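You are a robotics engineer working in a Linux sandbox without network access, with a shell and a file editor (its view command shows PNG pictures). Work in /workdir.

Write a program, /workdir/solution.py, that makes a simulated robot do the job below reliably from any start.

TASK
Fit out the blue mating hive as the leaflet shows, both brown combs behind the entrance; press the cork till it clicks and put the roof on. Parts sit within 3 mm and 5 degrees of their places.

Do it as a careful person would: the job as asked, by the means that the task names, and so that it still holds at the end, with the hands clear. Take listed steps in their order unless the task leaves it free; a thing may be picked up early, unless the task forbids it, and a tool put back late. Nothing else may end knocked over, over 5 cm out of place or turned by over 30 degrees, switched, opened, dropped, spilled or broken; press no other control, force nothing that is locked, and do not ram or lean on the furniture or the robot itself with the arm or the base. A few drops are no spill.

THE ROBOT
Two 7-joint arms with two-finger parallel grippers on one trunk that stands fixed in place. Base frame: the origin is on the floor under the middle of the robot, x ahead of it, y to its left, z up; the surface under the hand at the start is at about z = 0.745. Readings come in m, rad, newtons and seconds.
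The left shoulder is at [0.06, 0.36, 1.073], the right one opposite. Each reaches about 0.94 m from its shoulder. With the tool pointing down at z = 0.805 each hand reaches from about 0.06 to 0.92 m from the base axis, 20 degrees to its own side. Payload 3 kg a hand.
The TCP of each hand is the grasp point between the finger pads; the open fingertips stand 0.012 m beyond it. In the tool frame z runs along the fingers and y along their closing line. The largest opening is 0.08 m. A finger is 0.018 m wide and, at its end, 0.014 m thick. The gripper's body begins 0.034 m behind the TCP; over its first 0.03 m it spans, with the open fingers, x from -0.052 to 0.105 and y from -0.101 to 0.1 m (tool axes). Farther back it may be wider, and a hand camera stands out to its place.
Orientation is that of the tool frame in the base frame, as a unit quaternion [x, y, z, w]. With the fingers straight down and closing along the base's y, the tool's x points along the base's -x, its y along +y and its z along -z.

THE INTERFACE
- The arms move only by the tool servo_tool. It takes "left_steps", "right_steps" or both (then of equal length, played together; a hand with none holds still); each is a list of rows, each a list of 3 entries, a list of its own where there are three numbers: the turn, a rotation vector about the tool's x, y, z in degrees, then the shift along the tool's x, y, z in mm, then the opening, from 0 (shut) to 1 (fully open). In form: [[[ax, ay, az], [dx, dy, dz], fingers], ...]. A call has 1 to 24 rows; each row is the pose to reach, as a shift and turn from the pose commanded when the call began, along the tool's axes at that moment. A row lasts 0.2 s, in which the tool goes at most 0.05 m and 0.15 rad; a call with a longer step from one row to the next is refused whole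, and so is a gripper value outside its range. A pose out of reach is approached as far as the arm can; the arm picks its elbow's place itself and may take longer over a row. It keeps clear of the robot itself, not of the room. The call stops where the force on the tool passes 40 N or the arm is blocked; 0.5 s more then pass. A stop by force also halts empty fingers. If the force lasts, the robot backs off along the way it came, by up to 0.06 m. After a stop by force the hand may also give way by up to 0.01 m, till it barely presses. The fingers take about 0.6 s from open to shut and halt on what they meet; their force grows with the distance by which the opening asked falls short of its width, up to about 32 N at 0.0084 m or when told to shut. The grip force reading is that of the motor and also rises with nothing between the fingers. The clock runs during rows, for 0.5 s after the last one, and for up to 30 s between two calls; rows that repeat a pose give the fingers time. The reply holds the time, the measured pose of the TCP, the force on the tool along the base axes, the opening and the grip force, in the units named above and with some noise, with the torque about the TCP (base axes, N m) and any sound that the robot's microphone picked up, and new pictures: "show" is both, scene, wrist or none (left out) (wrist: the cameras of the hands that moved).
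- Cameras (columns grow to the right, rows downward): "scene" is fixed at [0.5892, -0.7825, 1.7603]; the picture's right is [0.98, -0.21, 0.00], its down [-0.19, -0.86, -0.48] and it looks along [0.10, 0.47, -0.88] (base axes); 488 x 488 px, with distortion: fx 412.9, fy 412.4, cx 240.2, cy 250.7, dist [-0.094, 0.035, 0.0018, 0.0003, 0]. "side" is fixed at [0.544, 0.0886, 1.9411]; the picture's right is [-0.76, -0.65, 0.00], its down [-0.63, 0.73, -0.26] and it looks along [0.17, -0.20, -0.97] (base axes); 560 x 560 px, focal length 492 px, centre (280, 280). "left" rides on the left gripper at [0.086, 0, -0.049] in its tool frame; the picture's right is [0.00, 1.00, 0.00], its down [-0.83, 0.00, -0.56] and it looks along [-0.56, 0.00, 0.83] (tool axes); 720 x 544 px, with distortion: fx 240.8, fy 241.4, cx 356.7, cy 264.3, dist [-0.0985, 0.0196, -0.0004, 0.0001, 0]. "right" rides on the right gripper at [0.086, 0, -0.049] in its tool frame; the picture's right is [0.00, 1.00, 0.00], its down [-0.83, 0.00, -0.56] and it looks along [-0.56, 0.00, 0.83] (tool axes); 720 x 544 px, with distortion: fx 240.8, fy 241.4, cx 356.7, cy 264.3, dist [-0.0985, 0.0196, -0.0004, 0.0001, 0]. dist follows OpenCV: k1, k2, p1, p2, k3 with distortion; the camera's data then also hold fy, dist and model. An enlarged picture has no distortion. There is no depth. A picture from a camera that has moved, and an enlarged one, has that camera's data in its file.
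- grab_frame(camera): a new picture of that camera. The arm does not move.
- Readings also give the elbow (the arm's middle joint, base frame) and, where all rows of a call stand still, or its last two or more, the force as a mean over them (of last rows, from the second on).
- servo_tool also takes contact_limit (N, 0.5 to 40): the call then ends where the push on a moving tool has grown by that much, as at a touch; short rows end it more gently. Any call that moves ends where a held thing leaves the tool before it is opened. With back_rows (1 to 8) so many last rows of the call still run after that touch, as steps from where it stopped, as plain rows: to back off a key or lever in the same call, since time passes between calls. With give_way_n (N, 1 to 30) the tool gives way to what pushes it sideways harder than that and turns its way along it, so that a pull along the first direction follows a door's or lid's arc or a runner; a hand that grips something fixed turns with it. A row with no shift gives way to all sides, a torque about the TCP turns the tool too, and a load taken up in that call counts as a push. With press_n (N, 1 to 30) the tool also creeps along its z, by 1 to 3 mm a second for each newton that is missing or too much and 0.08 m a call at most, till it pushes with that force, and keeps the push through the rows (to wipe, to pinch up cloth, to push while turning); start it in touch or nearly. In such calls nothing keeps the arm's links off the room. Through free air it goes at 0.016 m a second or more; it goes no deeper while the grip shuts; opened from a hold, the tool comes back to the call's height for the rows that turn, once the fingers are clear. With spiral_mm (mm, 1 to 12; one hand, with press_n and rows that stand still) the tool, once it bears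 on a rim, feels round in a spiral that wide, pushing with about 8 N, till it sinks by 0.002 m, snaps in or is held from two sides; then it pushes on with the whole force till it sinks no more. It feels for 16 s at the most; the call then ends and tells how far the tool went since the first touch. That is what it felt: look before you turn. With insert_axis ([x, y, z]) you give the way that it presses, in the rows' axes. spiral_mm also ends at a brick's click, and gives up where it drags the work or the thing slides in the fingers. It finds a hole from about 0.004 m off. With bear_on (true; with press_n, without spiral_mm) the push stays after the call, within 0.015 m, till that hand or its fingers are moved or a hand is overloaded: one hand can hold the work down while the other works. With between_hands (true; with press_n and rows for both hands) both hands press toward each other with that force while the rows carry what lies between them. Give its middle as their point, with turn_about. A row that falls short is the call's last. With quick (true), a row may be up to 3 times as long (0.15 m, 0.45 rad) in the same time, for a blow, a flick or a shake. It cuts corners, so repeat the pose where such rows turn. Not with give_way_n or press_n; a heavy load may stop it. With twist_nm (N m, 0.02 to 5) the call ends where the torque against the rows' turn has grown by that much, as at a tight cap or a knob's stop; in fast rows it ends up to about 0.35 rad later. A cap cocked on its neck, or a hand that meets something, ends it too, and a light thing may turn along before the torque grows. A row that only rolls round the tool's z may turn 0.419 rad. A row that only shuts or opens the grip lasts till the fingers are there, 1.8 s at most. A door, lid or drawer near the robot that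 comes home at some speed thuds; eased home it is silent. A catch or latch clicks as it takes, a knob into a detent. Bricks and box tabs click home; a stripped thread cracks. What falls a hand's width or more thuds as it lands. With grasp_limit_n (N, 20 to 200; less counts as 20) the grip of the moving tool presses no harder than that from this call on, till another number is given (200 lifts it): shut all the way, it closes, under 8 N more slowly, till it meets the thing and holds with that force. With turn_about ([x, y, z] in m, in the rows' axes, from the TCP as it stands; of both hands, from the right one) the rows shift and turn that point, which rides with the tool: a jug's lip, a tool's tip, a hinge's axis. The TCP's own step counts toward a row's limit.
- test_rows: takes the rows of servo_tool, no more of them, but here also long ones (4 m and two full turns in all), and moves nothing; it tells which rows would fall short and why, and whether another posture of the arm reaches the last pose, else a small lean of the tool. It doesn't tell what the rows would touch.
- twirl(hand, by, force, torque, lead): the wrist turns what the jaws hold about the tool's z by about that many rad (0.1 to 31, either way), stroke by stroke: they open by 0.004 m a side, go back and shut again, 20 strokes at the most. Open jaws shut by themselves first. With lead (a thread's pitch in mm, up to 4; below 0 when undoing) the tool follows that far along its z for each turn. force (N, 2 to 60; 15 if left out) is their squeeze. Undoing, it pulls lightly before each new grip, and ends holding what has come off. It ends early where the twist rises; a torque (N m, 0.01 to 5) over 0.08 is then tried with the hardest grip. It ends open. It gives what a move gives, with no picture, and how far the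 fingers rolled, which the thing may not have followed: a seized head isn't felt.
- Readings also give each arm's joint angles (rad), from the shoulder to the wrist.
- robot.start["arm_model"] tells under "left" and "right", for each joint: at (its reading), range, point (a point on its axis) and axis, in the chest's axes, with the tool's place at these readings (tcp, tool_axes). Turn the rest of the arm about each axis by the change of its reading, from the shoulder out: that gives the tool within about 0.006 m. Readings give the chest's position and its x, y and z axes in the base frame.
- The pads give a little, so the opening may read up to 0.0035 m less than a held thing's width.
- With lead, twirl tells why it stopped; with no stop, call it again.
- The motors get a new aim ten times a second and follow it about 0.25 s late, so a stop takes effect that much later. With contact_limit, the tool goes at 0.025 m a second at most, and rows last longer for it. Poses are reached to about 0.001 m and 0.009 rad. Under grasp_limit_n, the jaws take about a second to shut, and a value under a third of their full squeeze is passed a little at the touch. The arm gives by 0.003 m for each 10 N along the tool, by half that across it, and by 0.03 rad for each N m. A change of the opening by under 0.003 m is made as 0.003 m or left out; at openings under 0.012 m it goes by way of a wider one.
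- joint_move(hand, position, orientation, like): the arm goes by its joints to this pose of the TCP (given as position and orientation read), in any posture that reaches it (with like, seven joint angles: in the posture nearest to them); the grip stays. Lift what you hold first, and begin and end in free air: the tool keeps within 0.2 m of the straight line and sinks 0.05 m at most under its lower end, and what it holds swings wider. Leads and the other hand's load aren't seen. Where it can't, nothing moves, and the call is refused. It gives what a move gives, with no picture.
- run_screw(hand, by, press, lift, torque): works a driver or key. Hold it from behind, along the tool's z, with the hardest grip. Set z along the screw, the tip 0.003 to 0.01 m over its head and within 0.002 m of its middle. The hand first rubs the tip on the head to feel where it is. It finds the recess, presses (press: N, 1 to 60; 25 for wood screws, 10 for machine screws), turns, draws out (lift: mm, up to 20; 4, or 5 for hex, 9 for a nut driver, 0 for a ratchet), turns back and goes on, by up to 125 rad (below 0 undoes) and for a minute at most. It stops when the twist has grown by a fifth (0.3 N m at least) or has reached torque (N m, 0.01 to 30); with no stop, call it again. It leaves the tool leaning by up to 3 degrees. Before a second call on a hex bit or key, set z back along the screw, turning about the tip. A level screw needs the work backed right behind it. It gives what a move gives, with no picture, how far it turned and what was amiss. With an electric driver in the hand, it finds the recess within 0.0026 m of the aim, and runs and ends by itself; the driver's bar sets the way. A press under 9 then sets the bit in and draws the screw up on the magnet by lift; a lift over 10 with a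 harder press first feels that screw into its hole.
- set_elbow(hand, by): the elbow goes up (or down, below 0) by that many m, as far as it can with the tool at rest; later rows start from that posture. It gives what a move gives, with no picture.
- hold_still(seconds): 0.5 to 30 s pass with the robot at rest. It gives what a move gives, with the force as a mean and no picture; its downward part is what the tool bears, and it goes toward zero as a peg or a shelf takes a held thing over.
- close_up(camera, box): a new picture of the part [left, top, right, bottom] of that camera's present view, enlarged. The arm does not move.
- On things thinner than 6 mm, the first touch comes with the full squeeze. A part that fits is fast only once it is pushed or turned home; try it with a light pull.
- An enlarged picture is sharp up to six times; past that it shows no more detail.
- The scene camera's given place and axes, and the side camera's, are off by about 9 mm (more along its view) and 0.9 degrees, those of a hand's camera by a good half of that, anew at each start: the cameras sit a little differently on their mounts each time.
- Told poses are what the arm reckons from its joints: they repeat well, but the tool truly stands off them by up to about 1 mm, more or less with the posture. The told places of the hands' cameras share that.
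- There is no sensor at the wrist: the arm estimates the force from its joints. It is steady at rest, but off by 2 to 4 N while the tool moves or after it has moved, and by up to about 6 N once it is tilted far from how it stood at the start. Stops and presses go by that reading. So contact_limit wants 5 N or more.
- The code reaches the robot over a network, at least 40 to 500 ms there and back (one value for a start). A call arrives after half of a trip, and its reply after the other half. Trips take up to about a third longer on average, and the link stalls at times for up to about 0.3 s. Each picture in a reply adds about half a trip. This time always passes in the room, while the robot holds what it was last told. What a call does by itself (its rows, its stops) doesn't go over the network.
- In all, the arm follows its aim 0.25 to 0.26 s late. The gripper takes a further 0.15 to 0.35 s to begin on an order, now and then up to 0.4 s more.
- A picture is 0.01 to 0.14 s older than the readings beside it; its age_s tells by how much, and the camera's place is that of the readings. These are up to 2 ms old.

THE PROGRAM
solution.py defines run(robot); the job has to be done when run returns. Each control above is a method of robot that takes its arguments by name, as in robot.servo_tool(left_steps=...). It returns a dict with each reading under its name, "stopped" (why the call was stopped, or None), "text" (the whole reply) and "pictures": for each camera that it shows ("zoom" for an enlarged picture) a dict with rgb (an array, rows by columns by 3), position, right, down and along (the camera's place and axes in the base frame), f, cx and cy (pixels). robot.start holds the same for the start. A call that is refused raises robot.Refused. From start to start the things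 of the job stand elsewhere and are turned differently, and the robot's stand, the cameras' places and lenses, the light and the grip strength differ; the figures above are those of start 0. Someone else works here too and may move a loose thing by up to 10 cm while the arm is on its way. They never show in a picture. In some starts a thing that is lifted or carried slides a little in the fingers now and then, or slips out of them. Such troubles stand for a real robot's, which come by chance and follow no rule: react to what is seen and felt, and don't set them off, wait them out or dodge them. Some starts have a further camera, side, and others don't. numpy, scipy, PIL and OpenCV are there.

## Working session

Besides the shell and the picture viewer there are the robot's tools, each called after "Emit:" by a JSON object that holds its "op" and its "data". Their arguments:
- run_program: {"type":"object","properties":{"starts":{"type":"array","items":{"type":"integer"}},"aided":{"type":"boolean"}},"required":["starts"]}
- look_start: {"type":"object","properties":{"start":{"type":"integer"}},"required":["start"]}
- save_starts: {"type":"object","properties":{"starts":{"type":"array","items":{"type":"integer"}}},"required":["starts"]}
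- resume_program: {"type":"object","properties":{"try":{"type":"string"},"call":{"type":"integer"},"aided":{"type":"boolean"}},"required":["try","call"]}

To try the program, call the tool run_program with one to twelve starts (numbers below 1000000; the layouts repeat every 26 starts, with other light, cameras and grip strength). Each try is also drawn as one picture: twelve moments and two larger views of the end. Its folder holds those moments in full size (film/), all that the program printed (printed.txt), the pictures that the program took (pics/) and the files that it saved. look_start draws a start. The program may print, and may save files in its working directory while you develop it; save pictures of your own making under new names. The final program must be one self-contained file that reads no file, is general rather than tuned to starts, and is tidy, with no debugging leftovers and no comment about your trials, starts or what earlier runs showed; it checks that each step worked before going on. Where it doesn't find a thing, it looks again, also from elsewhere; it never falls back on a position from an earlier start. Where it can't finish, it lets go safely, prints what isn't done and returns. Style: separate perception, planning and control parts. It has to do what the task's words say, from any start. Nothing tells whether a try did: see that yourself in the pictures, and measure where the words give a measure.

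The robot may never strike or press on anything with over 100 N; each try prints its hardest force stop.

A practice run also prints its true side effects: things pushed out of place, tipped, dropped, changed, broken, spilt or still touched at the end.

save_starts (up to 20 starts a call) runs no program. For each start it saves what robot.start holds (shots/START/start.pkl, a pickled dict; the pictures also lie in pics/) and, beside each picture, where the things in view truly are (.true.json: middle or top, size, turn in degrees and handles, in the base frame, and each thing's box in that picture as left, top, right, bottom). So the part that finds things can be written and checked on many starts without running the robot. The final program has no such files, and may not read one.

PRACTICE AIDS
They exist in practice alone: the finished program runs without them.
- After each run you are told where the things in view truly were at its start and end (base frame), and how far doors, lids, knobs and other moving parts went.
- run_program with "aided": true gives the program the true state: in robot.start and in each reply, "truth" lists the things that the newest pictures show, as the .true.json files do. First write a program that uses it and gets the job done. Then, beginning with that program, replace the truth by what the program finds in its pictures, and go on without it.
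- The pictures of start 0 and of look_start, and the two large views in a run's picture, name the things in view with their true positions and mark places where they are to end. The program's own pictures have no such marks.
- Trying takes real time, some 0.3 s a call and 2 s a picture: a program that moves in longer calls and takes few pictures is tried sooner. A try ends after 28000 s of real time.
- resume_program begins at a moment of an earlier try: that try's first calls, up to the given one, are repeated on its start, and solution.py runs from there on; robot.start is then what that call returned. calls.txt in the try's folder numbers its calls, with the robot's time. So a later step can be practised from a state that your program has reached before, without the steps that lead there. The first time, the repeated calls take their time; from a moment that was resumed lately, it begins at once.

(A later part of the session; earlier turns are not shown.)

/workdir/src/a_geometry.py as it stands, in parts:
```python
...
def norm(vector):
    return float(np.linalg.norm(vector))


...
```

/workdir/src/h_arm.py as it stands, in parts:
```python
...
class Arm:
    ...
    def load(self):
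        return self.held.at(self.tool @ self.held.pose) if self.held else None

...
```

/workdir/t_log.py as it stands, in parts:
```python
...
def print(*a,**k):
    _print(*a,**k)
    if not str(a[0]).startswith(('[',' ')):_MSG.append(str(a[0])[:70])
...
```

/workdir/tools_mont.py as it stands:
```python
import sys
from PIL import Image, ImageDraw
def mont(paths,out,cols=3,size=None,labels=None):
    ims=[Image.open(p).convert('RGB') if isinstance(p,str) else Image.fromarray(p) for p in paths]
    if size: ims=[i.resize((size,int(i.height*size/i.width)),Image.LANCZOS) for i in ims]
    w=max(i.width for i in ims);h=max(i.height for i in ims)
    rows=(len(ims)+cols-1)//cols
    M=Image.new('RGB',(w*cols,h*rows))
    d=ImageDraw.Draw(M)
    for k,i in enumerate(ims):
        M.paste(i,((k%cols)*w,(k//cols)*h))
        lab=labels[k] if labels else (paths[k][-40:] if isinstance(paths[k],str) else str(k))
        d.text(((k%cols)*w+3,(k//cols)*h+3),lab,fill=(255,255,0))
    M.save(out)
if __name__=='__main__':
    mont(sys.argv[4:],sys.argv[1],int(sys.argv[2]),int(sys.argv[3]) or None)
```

```bash
cd /workdir; ls t_*.py; cat t_res*.py | head -50; cat build.py; grep -h "joints allow" -r runs/0[012]*/printed.txt | head -2 | cut -c1-400
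```

```text
t_all.py
t_drop.py
t_flat.py
t_log.py
t_nudge.py
t_only.py
t_res.py
t_survey.py
t_sv2.py

_S={'n': 204, 'start': {'chest position': [0.0001, -0.0002, 1.0731], 'chest axes': [[1.0, -0.0004, 0.0], [0.0004, 1.0, 0.0], [0.0, 0.0, 1.0]], 'arm_model': {'left': {'at': [0.32358, 0.25028, 0.08221, 1.82631, -0.02321, 1.06587, 0.41364], 'range': [[-2.86234, 2.86234], [-1.72788, 1.72788], [-2.86234, 2.86234], [0.10472, 3.03687], [-2.86234, 2.86234], [-0.57596, 3.12414], [-3.64774, 2.07694]], 'point': [[0.06, 0.36, 0.0], [0.06, 0.36, 0.0], [0.1342, 0.3351, 0.3062], [0.2076, 0.3034, 0.2858], [0.5525, 0.1538, 0.1722], [0.5525, 0.1538, 0.1722], [0.6331, 0.1184, 0.0652]], 'axis': [[0.0, 0.0, -1.0], [0.3179, 0.9481, 0.0], [-0.2349, 0.0788, -0.9688], [0.3922, 0.9197, -0.0203], [-0.8011, 0.3523, 0.4838], [0.4025, 0.9154, 0.0], [0.0001, 0.0, 1.0]], 'slides': [False, False, False, False, False, False, False], 'tcp': [0.6331, 0.1184, -0.0348], 'tool_axes': [[-1.0, 0.0006, 0.0001], [0.0006, 1.0, 0.0], [-0.0001, 0.0, -1.0]]}, 'right': {'at': [-0.05515, -0.11205, 0.01606, 2.28917, 0.00227, 0.96517, -0.04049], 'range': [[-2.86234, 2.86234], [-1.72788, 1.72788], [-2.86234, 2.86234], [0.10472, 3.03687], [-2.86234, 2.86234], [-0.57596, 3.12414], [-3.64774, 2.07694]], 'point': [[0.06, -0.36, 0.0], [0.06, -0.36, 0.0], [0.0247, -0.3581, 0.314], [0.1066, -0.3613, 0.3232], [0.4689, -0.3758, 0.1722], [0.4689, -0.3758, 0.1722], [0.5568, -0.3793, 0.0651]], 'axis': [[0.0, 0.0, 1.0], [0.0552, 0.9985, 0.0], [-0.1116, 0.0062, 0.9937], [0.0393, 0.9992, -0.0018], [0.821, -0.0333, -0.5699], [0.0406, 0.9992, 0.0], [-0.0007, 0.0001, -1.0]], 'slides': [False, False, False, False, False, False, False], 'tcp': [0.5567, -0.3793, -0.0349], 'tool_axes': [[-1.0, 0.0001, 0.0007], [0.0001, 1.0, 0.0001], [-0.0007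, 0.0001, -1.0]]}}, 'pictures': {'left': {'position': [0.548, 0.1178, 1.0866], 'right': [0.0013, 1.0, -0.0006], 'down': [0.8274, -0.0008, 0.5616], 'along': [0.5616, -0.0012, -0.8274], 'f': 240.8, 'cx': 356.7, 'cy': 264.3, 'fy': 241.4, 'dist': [-0.0985, 0.0196, -0.0004, 0.0001, 0.0], 'model': 'radial', 'age_s': 0.024, 'rgb': [544, 720, 3]}, 'right': {'position': [0.4701, -0.38, 1.0864], 'right': [0.0006, 1.0, -0.0005], 'down': [0.8278, -0.0003, 0.561], 'along': [0.561, -0.0008, -0.8278], 'f': 240.8, 'cx': 356.7, 'cy': 264.3, 'fy': 241.4, 'dist': [-0.0985, 0.0196, -0.0004, 0.0001, 0.0], 'model': 'radial', 'age_s': 0.023, 'rgb': [544, 720, 3]}}}, 'poses': {'hive': [[-0.42956718139748157, -0.903027030789106, 0.003770720148009801, 0.7052177708982407], [0.9030338177247165, -0.4295693947952079, 0.00024310656526359343, -0.046911293596582034], [0.0014002541721273476, 0.003509518412848303, 0.9999928612589007, 0.7454004050219921], [0.0, 0.0, 0.0, 1.0]], 'frame board': [[0.04953519116452672, 0.9987722698704925, 0.0004666626576082755, 0.7428684112901927], [-0.9987723292634407, 0.049535330588882265, -0.0002920978071984527, -0.4396830214369097], [-0.0003148554789379049, -0.0004516206288013708, 0.9999998484524046, 0.7450806306508189], [0.0, 0.0, 0.0, 1.0]], 'gate': [[0.9854864256240405, -0.02996077587417879, -0.16708936776398534, 0.5974625901681896], [-0.1371028067329543, 0.439920986946998, -0.8875090679139694, -0.283850207857814], [0.10009657984515413, 0.8975365603431408, 0.42942845451915107, 0.748398667756005], [0.0, 0.0, 0.0, 1.0]], 'cell holder': [[-0.5546926024590333, 0.8312641123843006, 0.03627798559958692, 0.6561522383162394], [-0.8312156653250224, -0.5555641696644529, 0.02071161759317706, -0.3911882675384092], [0.03737157336136892, -0.0186662488729165, 0.999127087340499, 0.7603646020178394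], [0.0, 0.0, 0.0, 1.0]], 'cork': [[0.04812754053387645, 0.9988411484808919, -0.00031613846680931683, 0.6920098132609805], [-0.9988390731000788, 0.04812808864718029, 0.0020477137838430365, -0.33215992420174406], [0.002060555927769315, 0.00021722002502541505, 0.9999978534600591, 0.781323333132836], [0.0, 0.0, 0.0, 1.0]], 'yellow frame 2': [[0.0598737434697165, 0.9981848593296182, -0.0064901038536026015, 0.8092023800518102], [-0.9982035441064263, 0.0598866321776514, 0.0018099225911490245, -0.4598266805462987], [0.002195307789319049, 0.006370077827362409, 0.9999773011084703, 0.7668904029069911], [0.0, 0.0, 0.0, 1.0]], 'yellow frame 3': [[0.060763968998706425, 0.9981165205425733, -0.008435134350377843, 0.8116826819749363], [-0.998152021887603, 0.06076628081721871, 1.7813779193961276e-05, -0.5024958964649993], [0.0005303519699728179, 0.008418463970796536, 0.9999644234627334, 0.7670607587527438], [0.0, 0.0, 0.0, 1.0]], 'roof': [[0.008601398242819908, -0.999936160362783, 0.007327424322496217, 0.871200945140899], [0.9999605193584846, 0.00861749183332504, 0.0021676159280907686, 0.269166612059841], [-0.0022306215675347175, 0.007308490503248328, 0.9999708047208115, 0.7567347039499782], [0.0, 0.0, 0.0, 1.0]], 'inner cover': [[-0.0026062791920011233, 0.9999964522342121, -0.0005502978881776831, 0.7212582988807191], [-0.9999935154090653, -0.002607638383547392, -0.002483820017871653, 0.2692561709670387], [-0.002485246183755563, 0.0005438207912917307, 0.9999967638999414, 0.7564648675842814], [0.0, 0.0, 0.0, 1.0]], 'roof board': [[0.004062761059364979, -0.9999917385601164, -0.00012955341661091257, 0.8013501153048674], [0.9999916541391287, 0.004062816466138191, -0.0004303190084900826, 0.2679615208176432], [0.00043084180518971493, -0.00012780405206532427, 0.9999998990207262, 0.7449240023701235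], [0.0, 0.0, 0.0, 1.0]], 'feeder': [[0.4134177393000261, 0.9105330855993493, 0.003908050788913998, 0.6696422421913554], [-0.9105407795917468, 0.41341891122348295, 0.0005408726684804933, 0.02913892228732568], [-0.001123179642410993, -0.003782045967874263, 0.9999922172676062, 0.7535230550556831], [0.0, 0.0, 0.0, 1.0]], 'fondant': [[0.421640298681291, 0.9067548790726443, 0.003879150150569315, 0.6696283060107351], [-0.906762377605857, 0.4216417481173952, 0.00047623846711791106, 0.029204501638516036], [-0.0012037800970346488, -0.0037182687431394673, 0.9999923626663484, 0.757523056757279], [0.0, 0.0, 0.0, 1.0]], 'excluder': [[-0.43050794722282626, -0.9025790036688779, 0.003748268143155558, 0.6836985239687776], [0.9025856744657745, -0.4305102237185034, 0.00021799771138763515, -0.00014228714915054245], [0.0014169075997204825, 0.003476982877297398, 0.9999929514566194, 0.7534736142578711], [0.0, 0.0, 0.0, 1.0]], 'brown comb 1': [[-0.4272436977802363, -0.904128671868633, 0.0037639622915315815, 0.7321918827663177], [0.9041354237189643, -0.42724592715222365, 0.00023088604499546216, -0.10361875167702556], [0.0013993868657966766, 0.0035017762489458187, 0.9999928896144714, 0.7613191347006442], [0.0, 0.0, 0.0, 1.0]], 'brown comb 2': [[-0.4221214671849705, -0.906531370633851, 0.0037869510583178403, 0.7191471210225981], [0.9065382239988747, -0.4221236695488987, 0.00023671827125112537, -0.0744554026042357], [0.0013839691382478553, 0.003532939750748114, 0.9999928014571614, 0.7613604572760729], [0.0, 0.0, 0.0, 1.0]], 'yellow frame 1': [[-0.4353329050597503, -0.9002616466541301, 0.003772179188646117, 0.7457940580074442], [0.9002684665640825, -0.43533505897897606, 0.0002730093908691221, -0.1327109714039887], [0.001396381965792647, 0.0035148239450030305, 0.999992848039445, 0.7612673347569408],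 [0.0, 0.0, 0.0, 1.0]]}, 'bases': {'cork': 'frame board', 'yellow frame 2': 'frame board', 'yellow frame 3': 'frame board', 'feeder': 'hive', 'fondant': 'feeder', 'excluder': 'hive', 'brown comb 1': 'hive', 'brown comb 2': 'hive', 'yellow frame 1': 'hive'}, 'unsure': [], 'table': [[0.00406281649931904, 0.9999917467269882, -0.4062150351985815], [-0.9999954418946962, 0.003019302871731196, 0.602022031860062], [-0.9987723787695799, -0.04953519361983679, 0.5851766804262348], [0.9999917469506989, -0.004062761436439442, -0.9452548368054244], [0.9962606264667647, -0.08639886661322296, -0.9308268197529532], [-0.9575455069699862, 0.28828215706420696, 0.5126753175054221], [-0.9891588436832045, 0.14684952149498495, 0.5905164018677093], [0.049535335640525695, -0.9987723717259007, -0.6159452615449089], [-0.5305652384013495, -0.8476441044448544, -0.17060641494381773]], 'done': ['feeder', 'fondant', 'excluder', 'brown comb 1', 'brown comb 2', 'yellow frame 1'], 'arms': [{'error': [-0.0027137332116934716, 0.00019637606127352443, 0.002338464915380791, -0.0010251559193552892, 0.003951184695070912, 0.00906363316077482], 'aim': [[-0.12278780396897253, 0.9848077530122081, 0.12278780396897254, 0.6735148175548027], [0.696364240320019, 0.17364817766692991, -0.696364240320019, 0.23911647531496893], [-0.7071067811865475, 1.0480472025949657e-17, -0.7071067811865475, 0.9731335136523794], [0.0, 0.0, 0.0, 1.0]], 'opening': 0, 'reply': {'left_position': [0.6736, 0.2392, 0.9727], 'left_orientation': [0.596, 0.705, -0.248, 0.294], 'left_ft_force': [0.8, 0.0, -0.3], 'left_wrist_torque': [-0.03, 0.09, -0.1], 'left_width': 0.0, 'left_finger_force': 25.2, 'left_joint angles': [0.26, 0.335, -0.25, 1.983, 1.096, 1.007, -2.084], 'left_elbow': [0.2378, 0.3341, 1.3451], "left joints allow a turn about the tool's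 z of": [1.571, -4.189]}}, {'error': [-0.001925690330109586, -0.000748276540026564, 0.00832127528718578, 0.005827495041343183, -0.006281033842307468, 0.0050950351968686155], 'aim': [[-0.8978509682205721, -0.4393009036487822, -0.009989010684723696, 0.7452099782688378], [-0.43909577944598427, 0.8983369548901785, -0.0023069813422377534, -0.1306052446756971], [0.009986941191001334, 0.0023167027792332555, -0.9994678921439111, 0.9324739448921835], [0.0, 0.0, 0.0, 1.0]], 'opening': 0.027, 'reply': {'right_position': [0.7467, -0.1316, 0.9343], 'right_orientation': [-0.223, 0.975, 0.002, -0.005], 'right_ft_force': [2.3, -1.1, -0.2], 'right_wrist_torque': [0.14, 0.28, -0.23], 'right_width': 0.027, 'right_finger_force': 0.0, 'right_joint angles': [0.229, 0.693, 0.122, 1.41, -0.086, 1.054, -0.084], 'right_elbow': [0.316, -0.29, 1.264], "right joints allow a turn about the tool's z of": [2.443, -3.84]}}]}
_N[0]=_S['n']
def _init3(self,robot):
    st=dict(_S['start'],text='')
    for a in _S['arms']: st.update(a['reply'])
    for p in st['pictures'].values(): p['rgb']=np.zeros(p['rgb'],np.uint8)
    robot.start=st;_init2(self,robot)
    for a,b in zip(self.mover.arms,_S['arms']): a.mount.error=np.array(b['error']);a.aim=np.array(b['aim']);a.opening=b['opening']
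    w=self.world;w.bodies={n:body_of(n,np.array(T)) for n,T in _S['poses'].items()};w.bases=dict(_S['bases']);w.unsure=set(_S['unsure']);self.done=list(_S['done']);w.mark_table()
    if 'table' in _S: w.table=np.array(_S['table'])
Job.__init__=_init3
Scout.survey=Job.prepare=lambda self:None
_names=list(LEAFLET);_todo=_names[_names.index('yellow frame 2'):_names.index('yellow frame 2')+1]
_step=Job.step
Job.step=lambda self,name:_step(self,name) if name in _todo else True
"""python3 build.py [tail.py ...]: joins src/*.py (and development tails) into solution.py"""
import glob,sys
parts=[open(f).read().strip('\n') for f in sorted(glob.glob('/workdir/src/*.py'))+sys.argv[1:]]
text='\n\n\n'.join(parts)+'\n';compile(text,'solution.py','exec')
open('/workdir/solution.py','w').write(text);print(text.count('\n'),'lines')
left joints allow a turn about the tool's z of: [4.189, -1.571]
gate (21.7, [0.6467, -0.3662, 0.8208], [0.5, 0.1, 3.9], 0.0277, 0.1, "stopped in row 3 (right hand): the force on the tool changed by as much as was asked; the commanded pose now lies on the row's line, as far along as the tool got", ["right joints allow a turn about the tool's z of: [2.793, -4.189]", "stopped in row 3 (right hand): the force on the tool changed by as much as was asked; the comman
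```

```bash
cd /workdir; ls *res* *.sh; cat > t54.py <<'E'
import pickle,sys,re,numpy as np,glob
from scipy.spatial.transform import Rotation as R
np.set_printoptions(suppress=True,linewidth=200,precision=1)
for run in sorted(glob.glob('runs/'+sys.argv[1])):
    S=pickle.load(open(run+'/snaps.pkl','rb'));ev=[]
    for l in open(run+'/printed.txt'):
        m=re.match(r'\[(\d+) .*reply .*\((left|right) hand\): (the held|the force|\w+ \w+)',l)
        if m:ev.append((int(m[1]),m[2][0]+':'+m[3].split()[-1]))
        m=re.match(r'\[(\d+) \w+\] (stroke|press|unwind)',l)
        if m:ev.append((int(m[1]),m[2]))
    for name,s in S.items():
        ev.append((s['n']+.5,'['+' '.join('%.0f'%(1000*np.linalg.norm(a['aim'][:3,3]-a['reply'][k+'_position'])) for a,k in zip(s['arms'],('left','right')))+']'))
    print(run[-2:],' '.join(e for _,e in sorted(ev)))
E
python3 t54.py '040*'; python3 t54.py '039*'
```

```text
br.sh
mkres.py
pr.sh
t_res.py
62 [1 1] [0 1] stroke r:force [0 0] [0 0] [1 1] [1 1] [1 1] [1 1] [1 1] [1 1] [1 1] [1 2] r:force press stroke [1 0] l:force
63 [0 0] [0 1] stroke r:force [0 1] [0 1] [1 1] [1 1] [1 1] [1 1] [1 2] r:held [1 0] [1 1] r:force r:force r:force r:force r:force r:force r:force r:force [3 2] r:force press stroke [3 0] l:force stroke l:force
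64 [1 1] r:held [2 0] stroke r:force [2 0] [2 1] [1 0] [1 1] [1 1] [1 0] [1 0] [1 1] [4 1] [2 1] r:force press stroke [2 1] unwind unwind l:force
65 [1 0] [0 1] [0 0] [0 1] [0 1] [0 1] [0 1] [0 1] [0 1] [1 2] [1 1] [1 1] r:force press [1 0]
66 [0 1] [1 0] r:held r:held
67 [0 1] [0 1] stroke r:force [0 1] [0 1] [0 1] [0 1] [0 1] [0 1] [0 0] [0 0] [0 1] [0 0] r:force press stroke [0 0] unwind unwind l:force stroke l:force
68 [1 1] [0 2] [0 2] [0 2] [1 1] [1 2] [1 2] [1 1] [1 1] [1 2] [1 1] [0 2] r:force press stroke [0 0] l:force stroke l:force l:force
69 [1 1] [1 1] [1 1] [1 1] [1 1] [1 1] [1 1] [1 1] [1 2] r:force [1 1] unwind unwind [0 1] [0 1] r:force press [0 0]
70 [1 0] [1 1] stroke r:force [1 0] [1 1] [1 1] r:held [1 0] [1 1] [1 0] [1 0] r:held [3 1] l:force
71 [0 0] r:held [2 0] [2 0] [2 1] [2 1] [2 1] [2 1] [2 1] [2 1] [2 1] [1 1] [1 1] r:force press stroke [1 1] l:force
72 [0 1] [1 1] [1 1] [1 1] [1 1] [1 1] [1 1] [1 1] [1 2] [1 2] [1 2] [1 1] r:force press stroke [1 1] l:force stroke l:force stroke l:force
73 [1 2] [0 2] stroke r:force [0 1] [0 0] [1 0] [1 1] [1 1] [1 1] [1 1] [1 1] [2 1] [0 1] r:force press stroke [0 1] l:force
50 [0 1] [0 1] stroke l:force [1 0] [1 4] [1 3] [1 4] [1 3] [1 3] [2 3] [2 3] [1 2] [2 3] r:force r:force r:force r:force r:force r:force r:force unwind unwind r:force r:force press [0 1]
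51 [1 1] [1 1] stroke r:force stroke r:force [1 1] [1 0] [0 1] [0 1] [0 1] [0 1] [0 1] [1 1] [0 1] [0 1] r:force press stroke [0 1] l:force
52 [0 0] r:force
53 [1 1] [1 0] stroke r:force [1 0] [1 1] [1 1] [1 1] [1 1] [1 1] [1 1] [1 1] [1 1] [1 1] r:force press [1 0]
54 [1 1] [1 0] stroke r:force [1 0] [1 0] [1 1] [1 1] [1 1] [1 0] [1 1] r:force r:force r:force [2 1] [1 1] [1 1] r:force r:force press stroke [1 1] l:force
55 [1 1] [1 0] stroke r:force [1 0] [1 1] [0 1] [0 0] [0 0] [0 1] [0 0] r:force [1 1] [1 0] [0 1] r:force press stroke [0 1] l:force
56 [1 1] [1 1] [1 1] [1 0] [1 1] [1 0] [1 1] [1 1] [1 1] [1 1] [0 1] [0 1] r:force press stroke [0 1] l:force
57 [1 1] [1 1] stroke r:force [1 1] [1 0] [1 1] [1 1] [1 1] [1 1] [1 1] r:force r:force r:force r:force r:force r:force [0 2] [1 2] [1 2] r:force press [1 0]
58 [1 0] [0 1] stroke r:force stroke r:force [0 1] [0 1] [1 0] [1 1] [1 2] [1 1] [1 2] [1 2] unwind unwind [1 3] [1 2] r:force press stroke [1 1] l:force stroke l:force
59 [1 0] [0 0] [0 0] [0 1] [1 1] [1 0] [1 1] [1 1] [1 1] [1 1] [1 1] [1 1] r:force press stroke [1 1] l:force
60 [0 1] [0 1] stroke r:force [0 1] [0 0] [0 1] [0 1] [0 1] [0 1] [1 1] stroke r:force
61 [0 1] [1 1] stroke r:force stroke r:force stroke r:force [1 0] [1 1] [1 1] [1 1] [1 1] [1 1] [1 1] r:force r:force r:force [1 1] [1 0] [1 1] r:force press [1 0]
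```

```bash
cd /workdir; awk '/=========== cell holder/{p=1} p' runs/040_start63/printed.txt | cut -c1-170 | head -36; grep -n "def between" -A8 src/a_geometry.py;  grep -n "def inverse" -A4 src/a_geometry.py
```

```text
[316 1705s] step =========== cell holder [0.6 0.8 0.1] [-0.2  0.7 -0.1]
[321 1721s] locate cell holder 0.73  [ 713. -421.  767.] yaw -9 
[327 1746s] locate cell holder 0.79  [ 712. -421.  767.] yaw -15 
[327 1746s] from_table -> r c=4.3 w=14 tcp=[0, 6, 47] lean=32 hd=-17 to inner cover lean=45 hd=120
[329 1756s] follow cell holder True 0.92/650 a0.92 [-0.5 -0.1  0.3] [0.1 0.5 0.3] 
[331 1762s] follow cell holder True 0.87/514 a0.87 [-0.1 -0.2  0.1] [-0.   0.   0.1] 
[332 1766s]    reply stopped in row 10 (right hand): the force on the tool changed by as much as was asked; the commanded pose now lies on the row's line, as far along as
cell holder: the right hand touched something on its way down
[338 1781s] locate cell holder 0.90  [ 713. -421.  768.] yaw -11 
[344 1802s] locate cell holder 0.85  [ 713. -421.  767.] yaw -11 
[344 1803s] from_table -> r c=4.2 w=14 tcp=[0, -5, 47] lean=38 hd=-17 to inner cover lean=37 hd=120
[346 1813s] follow cell holder True 0.91/647 a0.91 [-0.7 -0.4  0.4] [-0.1  0.2  0.5] 
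[349 1820s] follow cell holder True 0.86/596 a0.86 [ 0.   0.2 -0.1] [-0.  -0.2  0. ] 
[350 1824s]    reply stopped in row 10 (right hand): the force on the tool changed by as much as was asked; the commanded pose now lies on the row's line, as far along as
cell holder: the right hand touched something on its way down
[356 1840s] locate cell holder 0.91  [ 714. -421.  767.] yaw -9 
[362 1865s] locate cell holder 0.85  [ 714. -421.  767.] yaw -15 
[362 1866s] from_table -> r c=5.7 w=14 tcp=[0, 5, 47] lean=38 hd=-18 to inner cover lean=37 hd=120
[364 1876s] follow cell holder True 0.91/647 a0.91 [-0.5 -0.2  0.3] [-0.  -0.1  0.2] 
[367 1883s] follow cell holder True 0.85/590 a0.85 [ 0.2  0.3 -0.2] [ 0.  -0.1  0.1] 
[368 1887s]    reply stopped in row 10 (right hand): the force on the tool changed by as much as was asked; the commanded pose now lies on the row's line, as far along as
cell holder: the right hand touched something on its way down
[374 1901s] locate cell holder 0.89  [ 715. -421.  768.] yaw -11 
[380 1924s] locate cell holder 0.83  [ 715. -421.  767.] yaw -13 
[380 1925s] from_table -> r c=5.5 w=14 tcp=[0, -5, 47] lean=38 hd=-18 to inner cover lean=37 hd=120
[382 1935s] follow cell holder True 0.91/644 a0.91 [-0.3 -0.2  0.4] [ 0.  -0.1 -0.2] 
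[385 1943s] follow cell holder True 0.86/597 a0.86 [-0.2  0.2 -0.1] [-0.  -0.2  0.1] 
[386 1946s]    reply stopped in row 10 (right hand): the force on the tool changed by as much as was asked; the commanded pose now lies on the row's line, as far along as
cell holder: the right hand touched something on its way down
[392 1959s] locate cell holder 0.90  [ 715. -421.  767.] yaw -10 
[398 1981s] locate cell holder 0.84  [ 715. -421.  767.] yaw -15 
[398 1981s] from_table -> r c=7.0 w=14 tcp=[0, 5, 47] lean=38 hd=-17 to inner cover lean=37 hd=120
[400 1992s] follow cell holder True 0.92/649 a0.92 [-0.5 -0.6 -0. ] [-0.1 -0.  -0.2] 
[403 1999s] follow cell holder True 0.85/594 a0.85 [0.1 0.3 0.3] [ 0.  -0.2 -0.1] 
[404 2003s]    reply stopped in row 10 (right hand): the force on the tool changed by as much as was asked; the commanded pose now lies on the row's line, as far along as
cell holder: the right hand touched something on its way down
100:def between(first, second, share):
101-    turn = rotvec(first[:3, :3].T @ second[:3, :3])
102-    return pose(first[:3, :3] @ rot(turn, share), first[:3, 3] + share * (second[:3, 3] - first[:3, 3]))
103-
104-
105-class Piece:
106-    """A convex solid: the hull of points given in millimetres."""
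107-
108-    def __init__(self, points, material):
43:def inverse(frame):
44-    return pose(frame[:3, :3].T, -frame[:3, :3].T @ frame[:3, 3])
45-
46-
47-def apply(frame, points):
```

```bash
cd /workdir; ls runs/040_start63/ | grep -E "^o3(2[0-9]|3[0-9])" | tr '\n' ' '; python3 tools_mont.py /tmp/m.jpg 3 520 runs/040_start63/o32[2-7]_lcellholder.jpg runs/040_start63/o329_fcellholder.jpg runs/040_start63/o331_fcellholder.jpg; awk '/=========== cell holder/{p=1} p' runs/040_start63/printed.txt | grep -E "from_table|grip|reply" | sed -E 's/reply stopped in (row [0-9]+).* F /\1 F /' | cut -c1-130 | head -24; awk '/=========== fondant/{p=1} p' runs/040_start66/printed.txt | cut -c1-170 | head -32
```

```text
o321_lcellholder.jpg o323_lcellholder.jpg o325_lcellholder.jpg o327_lcellholder.jpg o329_fcellholder.jpg o331_fcellholder.jpg o336_lcellholder.jpg o338_lcellholder.jpg [327 1746s] from_table -> r c=4.3 w=14 tcp=[0, 6, 47] lean=32 hd=-17 to inner cover lean=45 hd=120
[332 1766s]    row 10 F [ 0.6 -2.1  1.9] z 781.8
[344 1803s] from_table -> r c=4.2 w=14 tcp=[0, -5, 47] lean=38 hd=-17 to inner cover lean=37 hd=120
[350 1824s]    row 10 F [ 1.2 -2.1  0.8] z 781.9
[362 1866s] from_table -> r c=5.7 w=14 tcp=[0, 5, 47] lean=38 hd=-18 to inner cover lean=37 hd=120
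[368 1887s]    row 10 F [ 0.4 -2.9  1.4] z 782.0
[380 1925s] from_table -> r c=5.5 w=14 tcp=[0, -5, 47] lean=38 hd=-18 to inner cover lean=37 hd=120
[386 1946s]    row 10 F [ 0.5 -2.5  1.1] z 781.8
[398 1981s] from_table -> r c=7.0 w=14 tcp=[0, 5, 47] lean=38 hd=-17 to inner cover lean=37 hd=120
[404 2003s]    row 10 F [ 0.4 -4.1  1.8] z 781.2
[416 2040s] from_table -> r c=7.3 w=14 tcp=[0, -6, 47] lean=31 hd=-17 to inner cover lean=45 hd=120
[421 2059s]    row 10 F [ 1.2 -2.9  1.6] z 781.8
[433 2094s] from_table -> r c=8.6 w=14 tcp=[0, 6, 47] lean=31 hd=-17 to inner cover lean=45 hd=120
[438 2114s]    row 10 F [ 2.4 -2.3  0.2] z 781.8
[450 2151s] from_table -> r c=8.6 w=14 tcp=[0, -6, 47] lean=31 hd=-17 to inner cover lean=45 hd=120
[455 2168s]    row 10 F [ 0.6 -1.6  1.6] z 781.4
[467 2202s] from_table -> r c=10.9 w=24 tcp=[0, -6, 37] lean=29 hd=172 to inner cover lean=45 hd=135
[473 2221s] grip -> width 22.4 F [ 0.4 -1.5 -0.1]
[485 2271s] from_table -> r c=0.7 w=30 tcp=[0, 0, 27] lean=2 hd=45 to inner cover lean=0 hd=60
[491 2287s] grip -> width 28.6 F [ 2.5 -1.1  0.7]
[505 2334s]    row 8 F [ 0.6 -1.8  1.6] z 873.3
[506 2341s]    reply None heard: snap F [-3.1 -3.9 19.1] z 871.9
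[508 2347s] from_table -> NONE
[512 2360s]    row 7 F [-3.9  0.2  1.5] z 815.9
[43 743s] step =========== fondant [ 0.1  0.2 -0.1] [0.2 0.6 0.2]
[47 755s] locate fondant 0.80  [ 663. -529.  791.] yaw 166 
[53 779s] locate fondant 0.74  [ 663. -529.  790.] yaw 71 
[53 779s] from_table -> r c=6.3 w=36 tcp=[0, 0, 63] lean=1 hd=-2 to feeder lean=0 hd=-5
[55 789s] follow fondant True 0.92/269 a0.92 [-0.1  2.1 -0.4] [ 1.9 -0.2  0.2] 
[57 793s] follow fondant True 0.87/260 a0.87 [ 0.2 -0.2  0.4] [-0.   0.1 -0.1] 
[59 801s] grip -> width 32.8 F [-0.7  0.   1.6]
[60 805s]    reply stopped in row 10 (right hand): the held thing left the tool; the commanded pose is now the measured one stopped in row 10 (right hand): the held thing
fondant: the right arm did not get there: stopped in row 10 (right hand): the held thing left the tool; the commanded pose is now the measured one
[64 816s] locate fondant 0.96  [ 644. -515.  790.] yaw 76 
[64 816s] from_table -> r c=6.3 w=36 tcp=[0, 0, 63] lean=0 hd=-14 to feeder lean=0 hd=-5
[66 821s] follow fondant True 0.94/270 a0.94 [-0.1  0.3 -0. ] [ 0.7 -0.   0.1] 
[68 825s] follow fondant True 0.94/261 a0.94 [ 0.2 -0.   0.2] [-0.4  0.  -0. ] 
[70 832s] grip -> width 32.2 F [ 0.5  0.2 -0.5]
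[72 845s]    reply stopped in row 18 (right hand): the held thing left the tool; the commanded pose is now the measured one stopped in row 18 (right hand): the held thing
fondant: the right arm did not get there: stopped in row 18 (right hand): the held thing left the tool; the commanded pose is now the measured one
[76 854s] follow hive True 0.77/2883 a0.77 [-0.8 -1.1 -0.3] [-0.1 -0.1 -0.3] 
[76 856s] SEAT fondant 0.00/998 off 0.0mm 0.0deg [ 0.  0. -0.] [-0. -0. -0.] 
[76 856s] share fondant 0.00
[76 859s] locate fondant 0.47  [ 683. -258.  798.] yaw 7 
[82 887s] locate fondant 0.39  [ 678. -246.  803.] yaw 175 
[90 922s] locate fondant 0.00    
[102 958s] follow hive True 0.75/4748 a0.75 [-0.3  0.1  0.1] [ 0.2 -0.1  0.1] 
[102 959s] follow frame board True 0.71/2034 a0.71 [ 0.2  0.2 -0.7] [0.  0.1 0.1] 
[102 959s] follow gate True 0.76/323 a0.76 [ 0.3 -0.3 -0.3] [-0.  -0.  -0.2] 
[102 959s] follow cell holder True 0.77/193 a0.77 [ 2.5 -4.1 -0.3] [-5.7 -1.2 -0.6] 
[102 959s] follow roof True 0.87/1203 a0.87 [ 0.4 -0.4 -0.2] [-0.  -0.4  0.2] 
[102 959s] follow inner cover True 0.84/984 a0.84 [-0.  -0.1  0.2] [-0.2 -0.1 -0. ] 
[102 959s] follow roof board True 0.89/339 a0.89 [ 0.5  0.  -1. ] [-0.  -0.   0.1] 
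[102 967s] locate fondant 0.39  [859. 236. 781.] yaw 176 
[106 986s] locate fondant 0.00    
[112 1011s] locate fondant 0.00    
```

View /tmp/m.jpg

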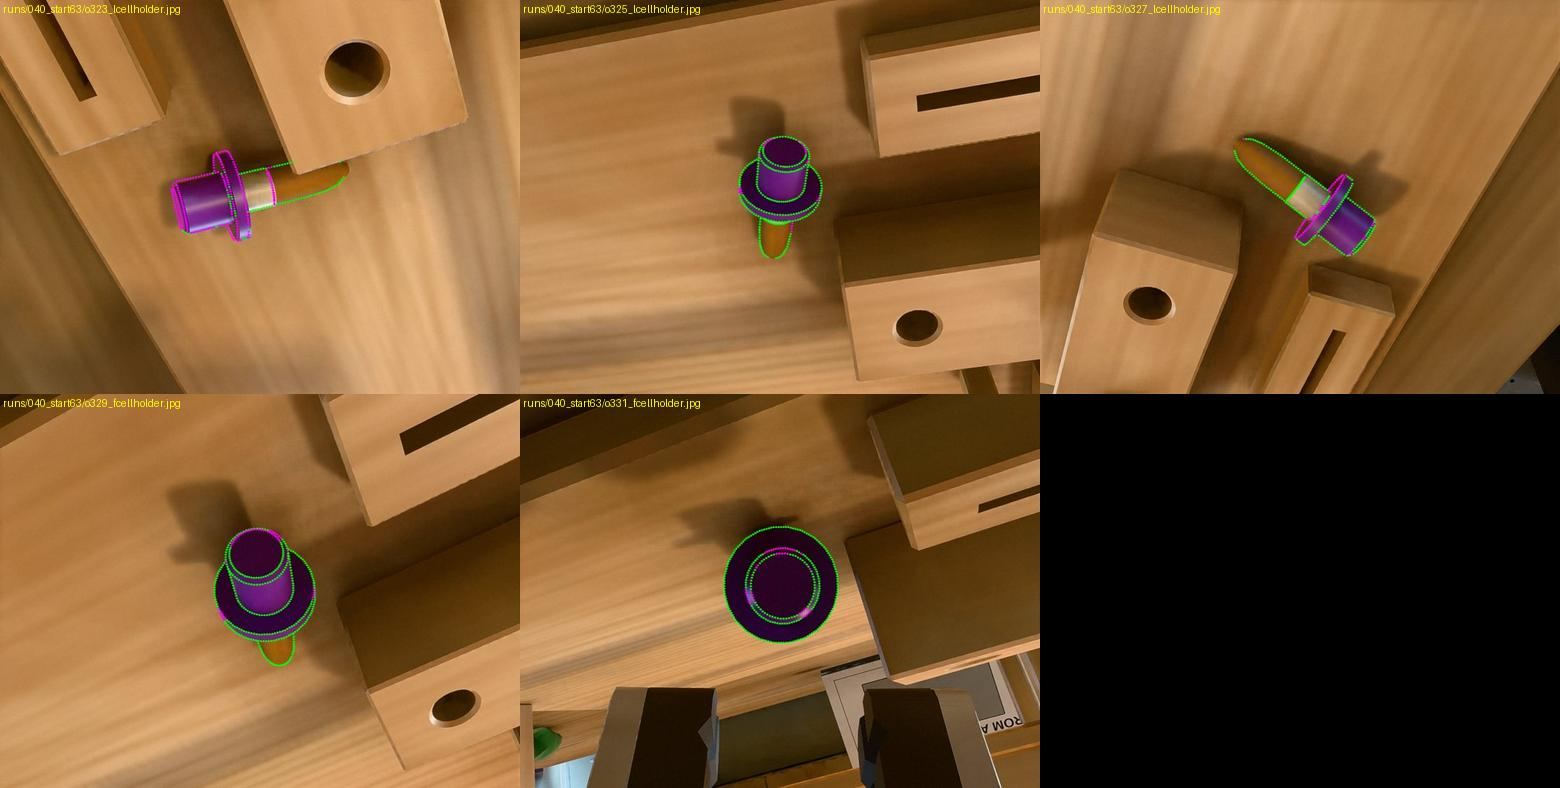

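```bash
cd /workdir; ls runs/040_start66/ | grep -E "^o0(7[0-9]|8[0-9])" | tr '\n' ' '; ls runs/040_start68/ | grep -E "^o(38|39|40)" | tr '\n' ' '; python3 tools_mont.py /tmp/m.jpg 3 520 runs/040_start66/o07[46]_lfondant.jpg runs/040_start66/o082_lfondant.jpg runs/040_start68/o38[35]_hroof.jpg runs/040_start68/o395_hroof.jpg
```

```text
o074_fhive.jpg o074_lfondant.jpg o074_sfondant.jpg o076_fhive.jpg o076_lfondant.jpg o076_sfondant.jpg o078_lfondant.jpg o080_lfondant.jpg o082_lfondant.jpg o383_hroof.jpg o385_hroof.jpg o388_hroof.jpg o389_hroof.jpg o394_hroof.jpg o395_hroof.jpg o400_hroof.jpg o401_hroof.jpg 
```

View /tmp/m.jpg

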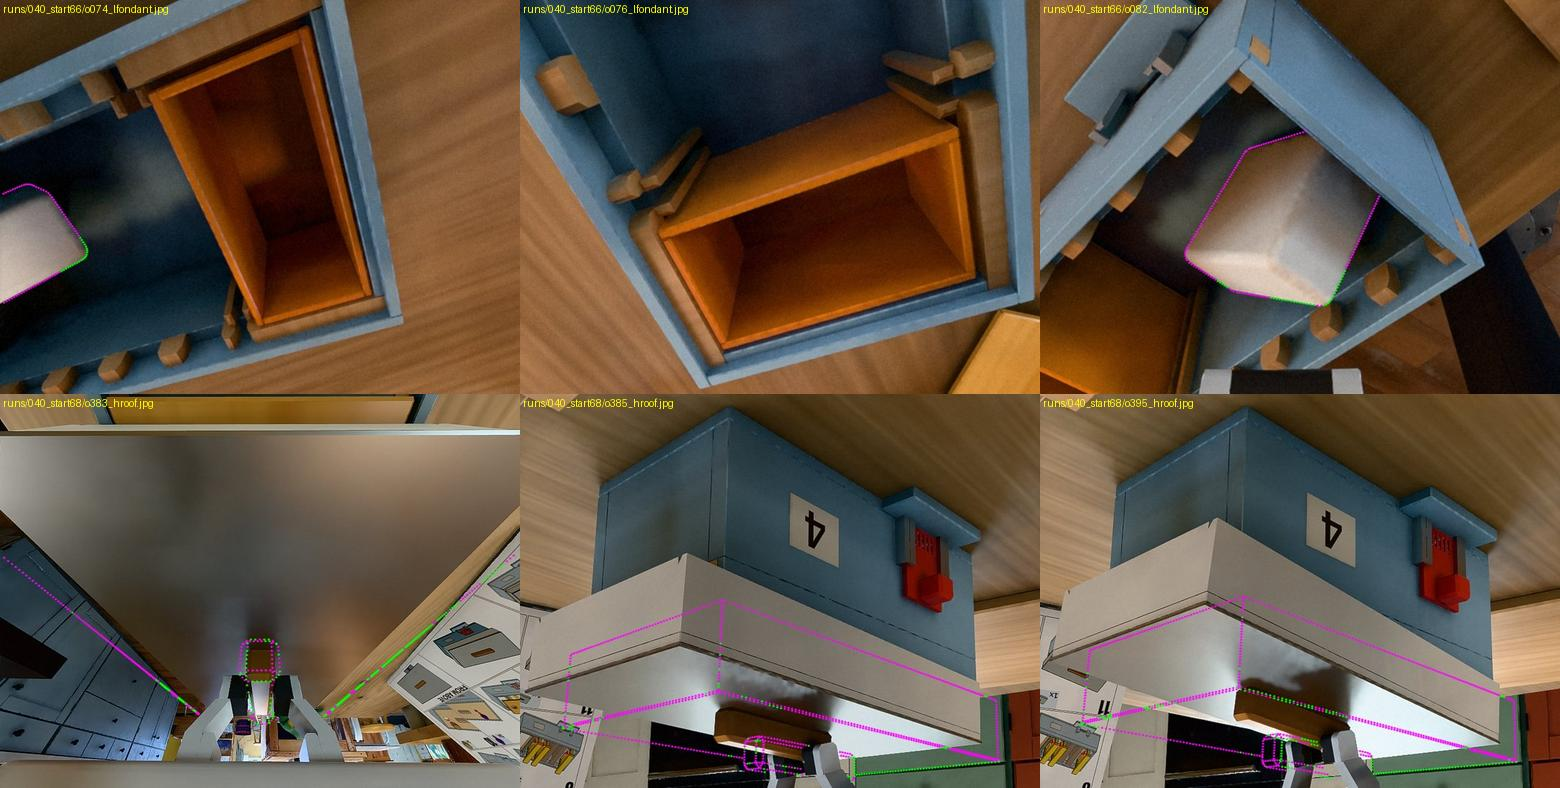

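```bash
cd /workdir; cat src/g2_grasps.py; sed -n '/^def best_fit/,/^def recognise/p' src/d_finding.py
```

```text
# ======================================================================================
# Planning, part 3: grasps, and which one takes a part to its place
# ======================================================================================

MOST_LEAN = 56 * DEG
CARRY_LEVEL = HIVE_TOP + 0.105
STANDOFF = 30 * MM      # the last stretch to a grasp runs along the fingers
REGRASP_COST = 6.0


@dataclass(eq=False)
class Grasp:
    hold: np.ndarray        # the tool's pose in the thing's frame
    width: float
    opening: float
    cost: float = 0.0
    standoff: float = STANDOFF
    slack: float = 4 * MM   # how far the width of the shut jaws may be off
    squeeze: float = 200


@functools.lru_cache(maxsize=None)
def swept_points(width, opening):
    """Points in the space that the gripper passes through on its way in and while it shuts."""
    profile = [(x * half, z) for half, z in ((9.3, -50), (9.3, 9), (6.5, 11.8)) for x in (-1, 1)]
    lanes = Solid(prism(profile, (side * (width / 2 + 1), side * (opening / 2 + 15.3)), "robot") for side in (-1, 1))
    return np.vstack([lanes.skin(3.5 * MM), finger_solid(round(opening)).skin(6 * MM), PALM.skin(12 * MM)])


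@functools.lru_cache(maxsize=None)
def grasps_of(kind):
    """All ways to take the thing at its sites, from every side and at three depths, that it leaves room for."""
    grasps = []
    for site in kind.sites:
        across, opening, tried = np.roll(site.closing, 1), max(site.width + site.play, 13), []
        for angle, flip, (depth, cost) in itertools.product(np.arange(0, 360, site.step) * DEG, (1, -1),
                                                            ((8, 0.7), (5, 0.3), (1, 0.0))):
            closing, approach = flip * site.closing, rot(site.closing, angle) @ across
            hold = pose(np.column_stack([np.cross(closing, approach), closing, approach]),
                        (site.point - depth * approach) * MM)
            tried.append(Grasp(hold, site.width * MM, opening * MM, site.cost + cost))
        swept = apply_all(np.array([grasp.hold for grasp in tried]), swept_points(site.width, opening))
        grasps += itertools.compress(tried, kind.solid.gaps(swept, 1 * MM).min(1) > 0.4 * MM)
    return grasps


class Berth:
    """How the gripper fits round a thing at one pose, for each twin of that pose (rows) and each grasp (columns).

    It may let go up to drop above the pose, and from just above there its camera should see the target.
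    """

    def __init__(self, name, at, grasps, relief, drop, target):
        self.twins, self.relief = twins_of(name, at), relief
        self.tools = self.twins[:, None] @ np.array([grasp.hold for grasp in grasps])
        self.cost, self.rise = np.full(self.tools.shape[:2], np.inf), np.zeros(self.tools.shape[:2])
        openings = np.array([grasp.opening for grasp in grasps])
        for opening in np.unique(openings):
            chosen = (lean_of(self.tools) < MOST_LEAN) & (openings == opening)
            self.rise[chosen] = np.maximum(relief.gripper_rise(self.tools[chosen], opening, 1), 0)
            chosen &= self.rise <= drop
            self.tools[chosen, 2, 3] += self.rise[chosen]
            low = self.tools[chosen]
            barred = np.maximum(*(relief.gripper_rise(low @ shift(z=-back), opening, 1)
                                  for back in (STANDOFF / 2, STANDOFF))) > 0
            tight = relief.gripper_rise(low, opening, 3) > 0
            eyes = apply_all(low, CAMERA_ON_TOOL[None, :3, 3])[:, 0] + EZ * max(target[2] - at[2, 3], 0.02)
            self.cost[chosen] = np.where(barred, np.inf, 1.2 * tight + 2.5 * relief.hides(eyes, target))
        self.cost += self.rise / (8 * MM) + [grasp.cost / 2 for grasp in grasps]

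    def rating(self, chain):
        cost = self.cost + chain.strain(self.tools)
        chosen = np.isfinite(cost)
        if chosen.any():
            low, high = self.tools[chosen], self.tools[chosen]
            high[:, 2, 3] = CARRY_LEVEL
            able = chain.reaches(np.concatenate([low, high]), self.relief).reshape(2, -1).all(0)
            cost[chosen] += np.where(able, 0, np.inf)
        best = cost.argmin(0)
        return Rating(cost.min(0), self.twins[best])


@dataclass
class Rating:
    """For one arm and each grasp of a thing at a pose: what it costs, and the twin of that pose to use."""
    cost: np.ndarray
    twin: np.ndarray


@dataclass
class Leg:
    """One carry of a part: by which arm and grasp, from which pose and to which place."""
    cost: float
    arm: object
    grasp: Grasp
    start: np.ndarray
    where: Place


class Planner:
    """Finds how to bring one part to its place: in one carry, or by putting it down for a new grip."""

    def __init__(self, world, arms, name, final):
        self.world, self.arms, self.name, self.final = world, arms, name, final
        self.kind, self.relief = KINDS[name], Relief(world.without(name, *world.riders(name)))
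        self.grasps = grasps_of(self.kind)
        for rider in world.riders(name):
            solid, into = KINDS[rider].solid, inverse(world[rider].pose) @ world[name].pose
            self.grasps = [grasp for grasp in self.grasps if solid.gaps(apply(
                into @ grasp.hold, swept_points(grasp.width / MM, grasp.opening / MM)), 1 * MM).min() > 0.4 * MM]

    def taking(self, at):
        body = body_of(self.name, at)
        return Berth(self.name, at, self.grasps, self.relief, 0, np.r_[body.middle[:2], body.corners[:, 2].max()])

    def putting(self, where, grasps):
        goal = self.world.goal(where)
        bottom = goal[:3, 3] if where.base else body_of(self.name, goal).middle
        return Berth(self.name, goal, grasps, self.relief, where.drop, bottom + EZ * (where.entry + 6 * MM))

    def costs(self, berth):
        """The cost of each grasp (columns) for each arm (rows)."""
        return np.array([berth.rating(arm.chain).cost for arm in self.arms])

    def endings(self):
        return self.costs(self.putting(self.final, self.grasps))

    def onward(self, at):
        """The cost of bringing the part from this pose to its place in one carry."""
        return (self.costs(self.taking(at)) + self.endings).min()

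    def stopovers(self):
        """Places to put the part down, the pose that it then takes, and a cost: its empty stands and roomy spots."""
        world, kind = self.world, self.kind
        taken = [body.middle for body in world.without(self.name)]
        for stand in world.stands(self.name):
            if min(norm(body_of(self.name, world.goal(stand)).middle - middle) for middle in taken) > 20 * MM:
                yield [stand], world.goal(stand), REGRASP_COST
        for up, yaw in itertools.product(kind.rests, np.arange(0, 360, 45) * DEG):
            for at, cost in level_poses(world, self.relief, self.arms, kind.solid, rot(EZ, yaw) @ align(up, EZ)):
                level = apply(at, kind.solid.points)[:, 2].min()
                falling = [Place(None, set_down(kind.solid, at @ pose(align(brink, up)), level), drop=4 * MM)
                           for brink in kind.brinks if up is kind.rests[0]]
                yield [Place(None, at, drop=13 * MM), *falling], at, REGRASP_COST + cost / 2

    def takings(self):
        """Each stopover, with what it costs each arm to take the part from there by each grasp."""
        return [(where, taking + cost + 2 * (k > 0)) for places, at, cost in self.stopovers()
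                for taking in [self.costs(self.taking(at))] for k, where in enumerate(places)]

    def detours(self):
        """Like endings, but the part may be put down on its way, up to three times."""
        putting = functools.lru_cache(maxsize=None)(lambda where: self.costs(self.putting(where, self.grasps)))
        costs = self.endings
        for _ in range(3 if self.kind.brinks else 1):
            onward = [(where, (taking + costs).min()) for where, taking in self.takings]
            costs = np.min([costs, *(putting(where) + cost for where, cost in onward if np.isfinite(cost))], axis=0)
        return costs

    @property
    def routes(self):
        """Each stopover, with the cost of going on from there to the part's place; the cheapest first."""
        return sorted(((where, (taking + self.detours).min()) for where, taking in self.takings), key=lambda x: x[1])

    def best_leg(self, grasps, holds):
        """The best first carry, given for each arm a Rating of how it can come to hold the part by these grasps."""
        def leg_to(where):
            berth, legs = self.putting(where, grasps), []
            base = self.world[where.base].pose if where.base else np.eye(4)
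            for arm, hold in holds.items():
                putting = berth.rating(arm.chain)
                k = int((hold.cost + putting.cost).argmin())
                legs.append(Leg(hold.cost[k] + putting.cost[k], arm, grasps[k], hold.twin[k],
                                replace(where, seat=inverse(base) @ putting.twin[k])))
            return min(legs, key=lambda leg: leg.cost)

        best = leg_to(self.final)
        for where, onward in self.routes if best.cost > REGRASP_COST + 5 else ():
            if onward < best.cost:
                leg = leg_to(where)
                best = min(best, replace(leg, cost=leg.cost + onward), key=lambda leg: leg.cost)
        return best if np.isfinite(best.cost) else None

    def from_table(self, failed):
        """Grasps that are like one that failed cost more."""
        if not self.grasps:
            return None
        berth = self.taking(self.world[self.name].pose)
        berth.cost += [sum(1.5 * (angle_between(grasp.hold, other.hold) < 20 * DEG) + (grasp is other)
                           for other in failed) for grasp in self.grasps]
        holds = {arm: berth.rating(arm.chain) for arm in self.arms}
        able = np.isfinite([hold.cost for hold in holds.values()]).any(0)
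        if not able.any():
            return None
        holds = {arm: Rating(hold.cost[able], hold.twin[able]) for arm, hold in holds.items()}
        return self.best_leg(list(itertools.compress(self.grasps, able)), holds)

    def lifting(self):
        """The easiest way to take the part up, as a leg with no place to go to; or None."""
        berth = self.taking(self.world[self.name].pose)
        legs = [Leg(hold.cost.min(), arm, self.grasps[hold.cost.argmin()], hold.twin[hold.cost.argmin()], None)
                for arm in self.arms for hold in [berth.rating(arm.chain)]]
        return min((leg for leg in legs if np.isfinite(leg.cost)), key=lambda leg: leg.cost, default=None)

    def from_hand(self, arm):
        grasp = replace(arm.grasp, hold=inverse(arm.held.pose))
        return self.best_leg([grasp], {arm: Rating(np.zeros(1), arm.load.pose[None])})
def best_fit(name, guesses, views, others, leeway, resting=False):
    """Of these guesses, the one that fits the views best (and, if so asked, rests on something), or None."""
    def merit(estimate):
        gap = clearance(estimate.body, others) if resting else 0
        unrest = max(max(-gap, gap - BOARD * KINDS[name].lid) - 2.5 * MM, 0)
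        tint = colour_share(estimate.body, views, others) if resting else 1
        unrest += 10 * MM * trespasses(estimate.body, others)
        return estimate.found_worth * estimate.support ** 3 * np.exp(-unrest / (4 * MM)) * (0.1 + tint) ** 2

    taken = [other.pose for other in others if other.solid is KINDS[name].solid and other.name != name]
    estimates = [Estimate(body_of(name, guess), leeway) for guess in guesses]
    widest = float(np.clip(KINDS[name].solid.radius / MM / 8, 4, 12))
    for most, reaches, count in ((45, (widest, 0.6 * widest, 2), 80), (6, (0.6 * widest, 3, 1.5, 0.8), 150),
                                 (2, (3, 1.5, 0.8, 0.6), 300)):
        chosen = []
        for estimate in estimates:
            if len(chosen) < most and not any(alike(name, estimate.body.pose, e.body.pose) for e in chosen):
                chosen.append(estimate)
        for estimate in chosen:
            fit([estimate], views, others, reaches, count=count)
        free = [e for e in chosen if not any(alike(name, e.body.pose, other, 12 * MM, 0.5) for other in taken)]
        estimates = sorted(free, key=merit, reverse=True)
    if resting and len(estimates) == 2 and norm(estimates[0].body.middle - estimates[1].body.middle) < 10 * MM:
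        first, second = (stray_edges(estimate.body, views, others) for estimate in estimates)
        if merit(estimates[1]) > merit(estimates[0]) * (1 - 0.5 * ramp(first - second, 0, 700)):
            return estimates[1]
    return estimates[0] if estimates else None


def tumbled(name, at):
    """The poses that a squat thing could be mistaken for: turned over about the middle of its most telling part."""
    kind = KINDS[name]
    size, pivot = kind.solid.high - kind.solid.low, kind.solid.centre
    if kind.spins == ROUND:
        pivot = coloured_points(kind).mean(0) if kind.colour else pivot
        turns = [at[:3, :3].T @ rot(EZ, yaw) @ align(up, EZ) for up in (EZ, -EZ, *kind.rests)
                 for yaw in np.arange(12 if abs(up[2]) < 0.9 else 1) * np.pi / 6]
    else:
        turns = Rotation.create_group("O").as_matrix()
        turns = turns[np.abs(np.abs(turns) @ size - size).max(1) < 13 * MM]
    return [at @ pose(turn, pivot) @ shift(*-pivot) for turn in turns]


def recognise(name, views, others, hints=()):
```

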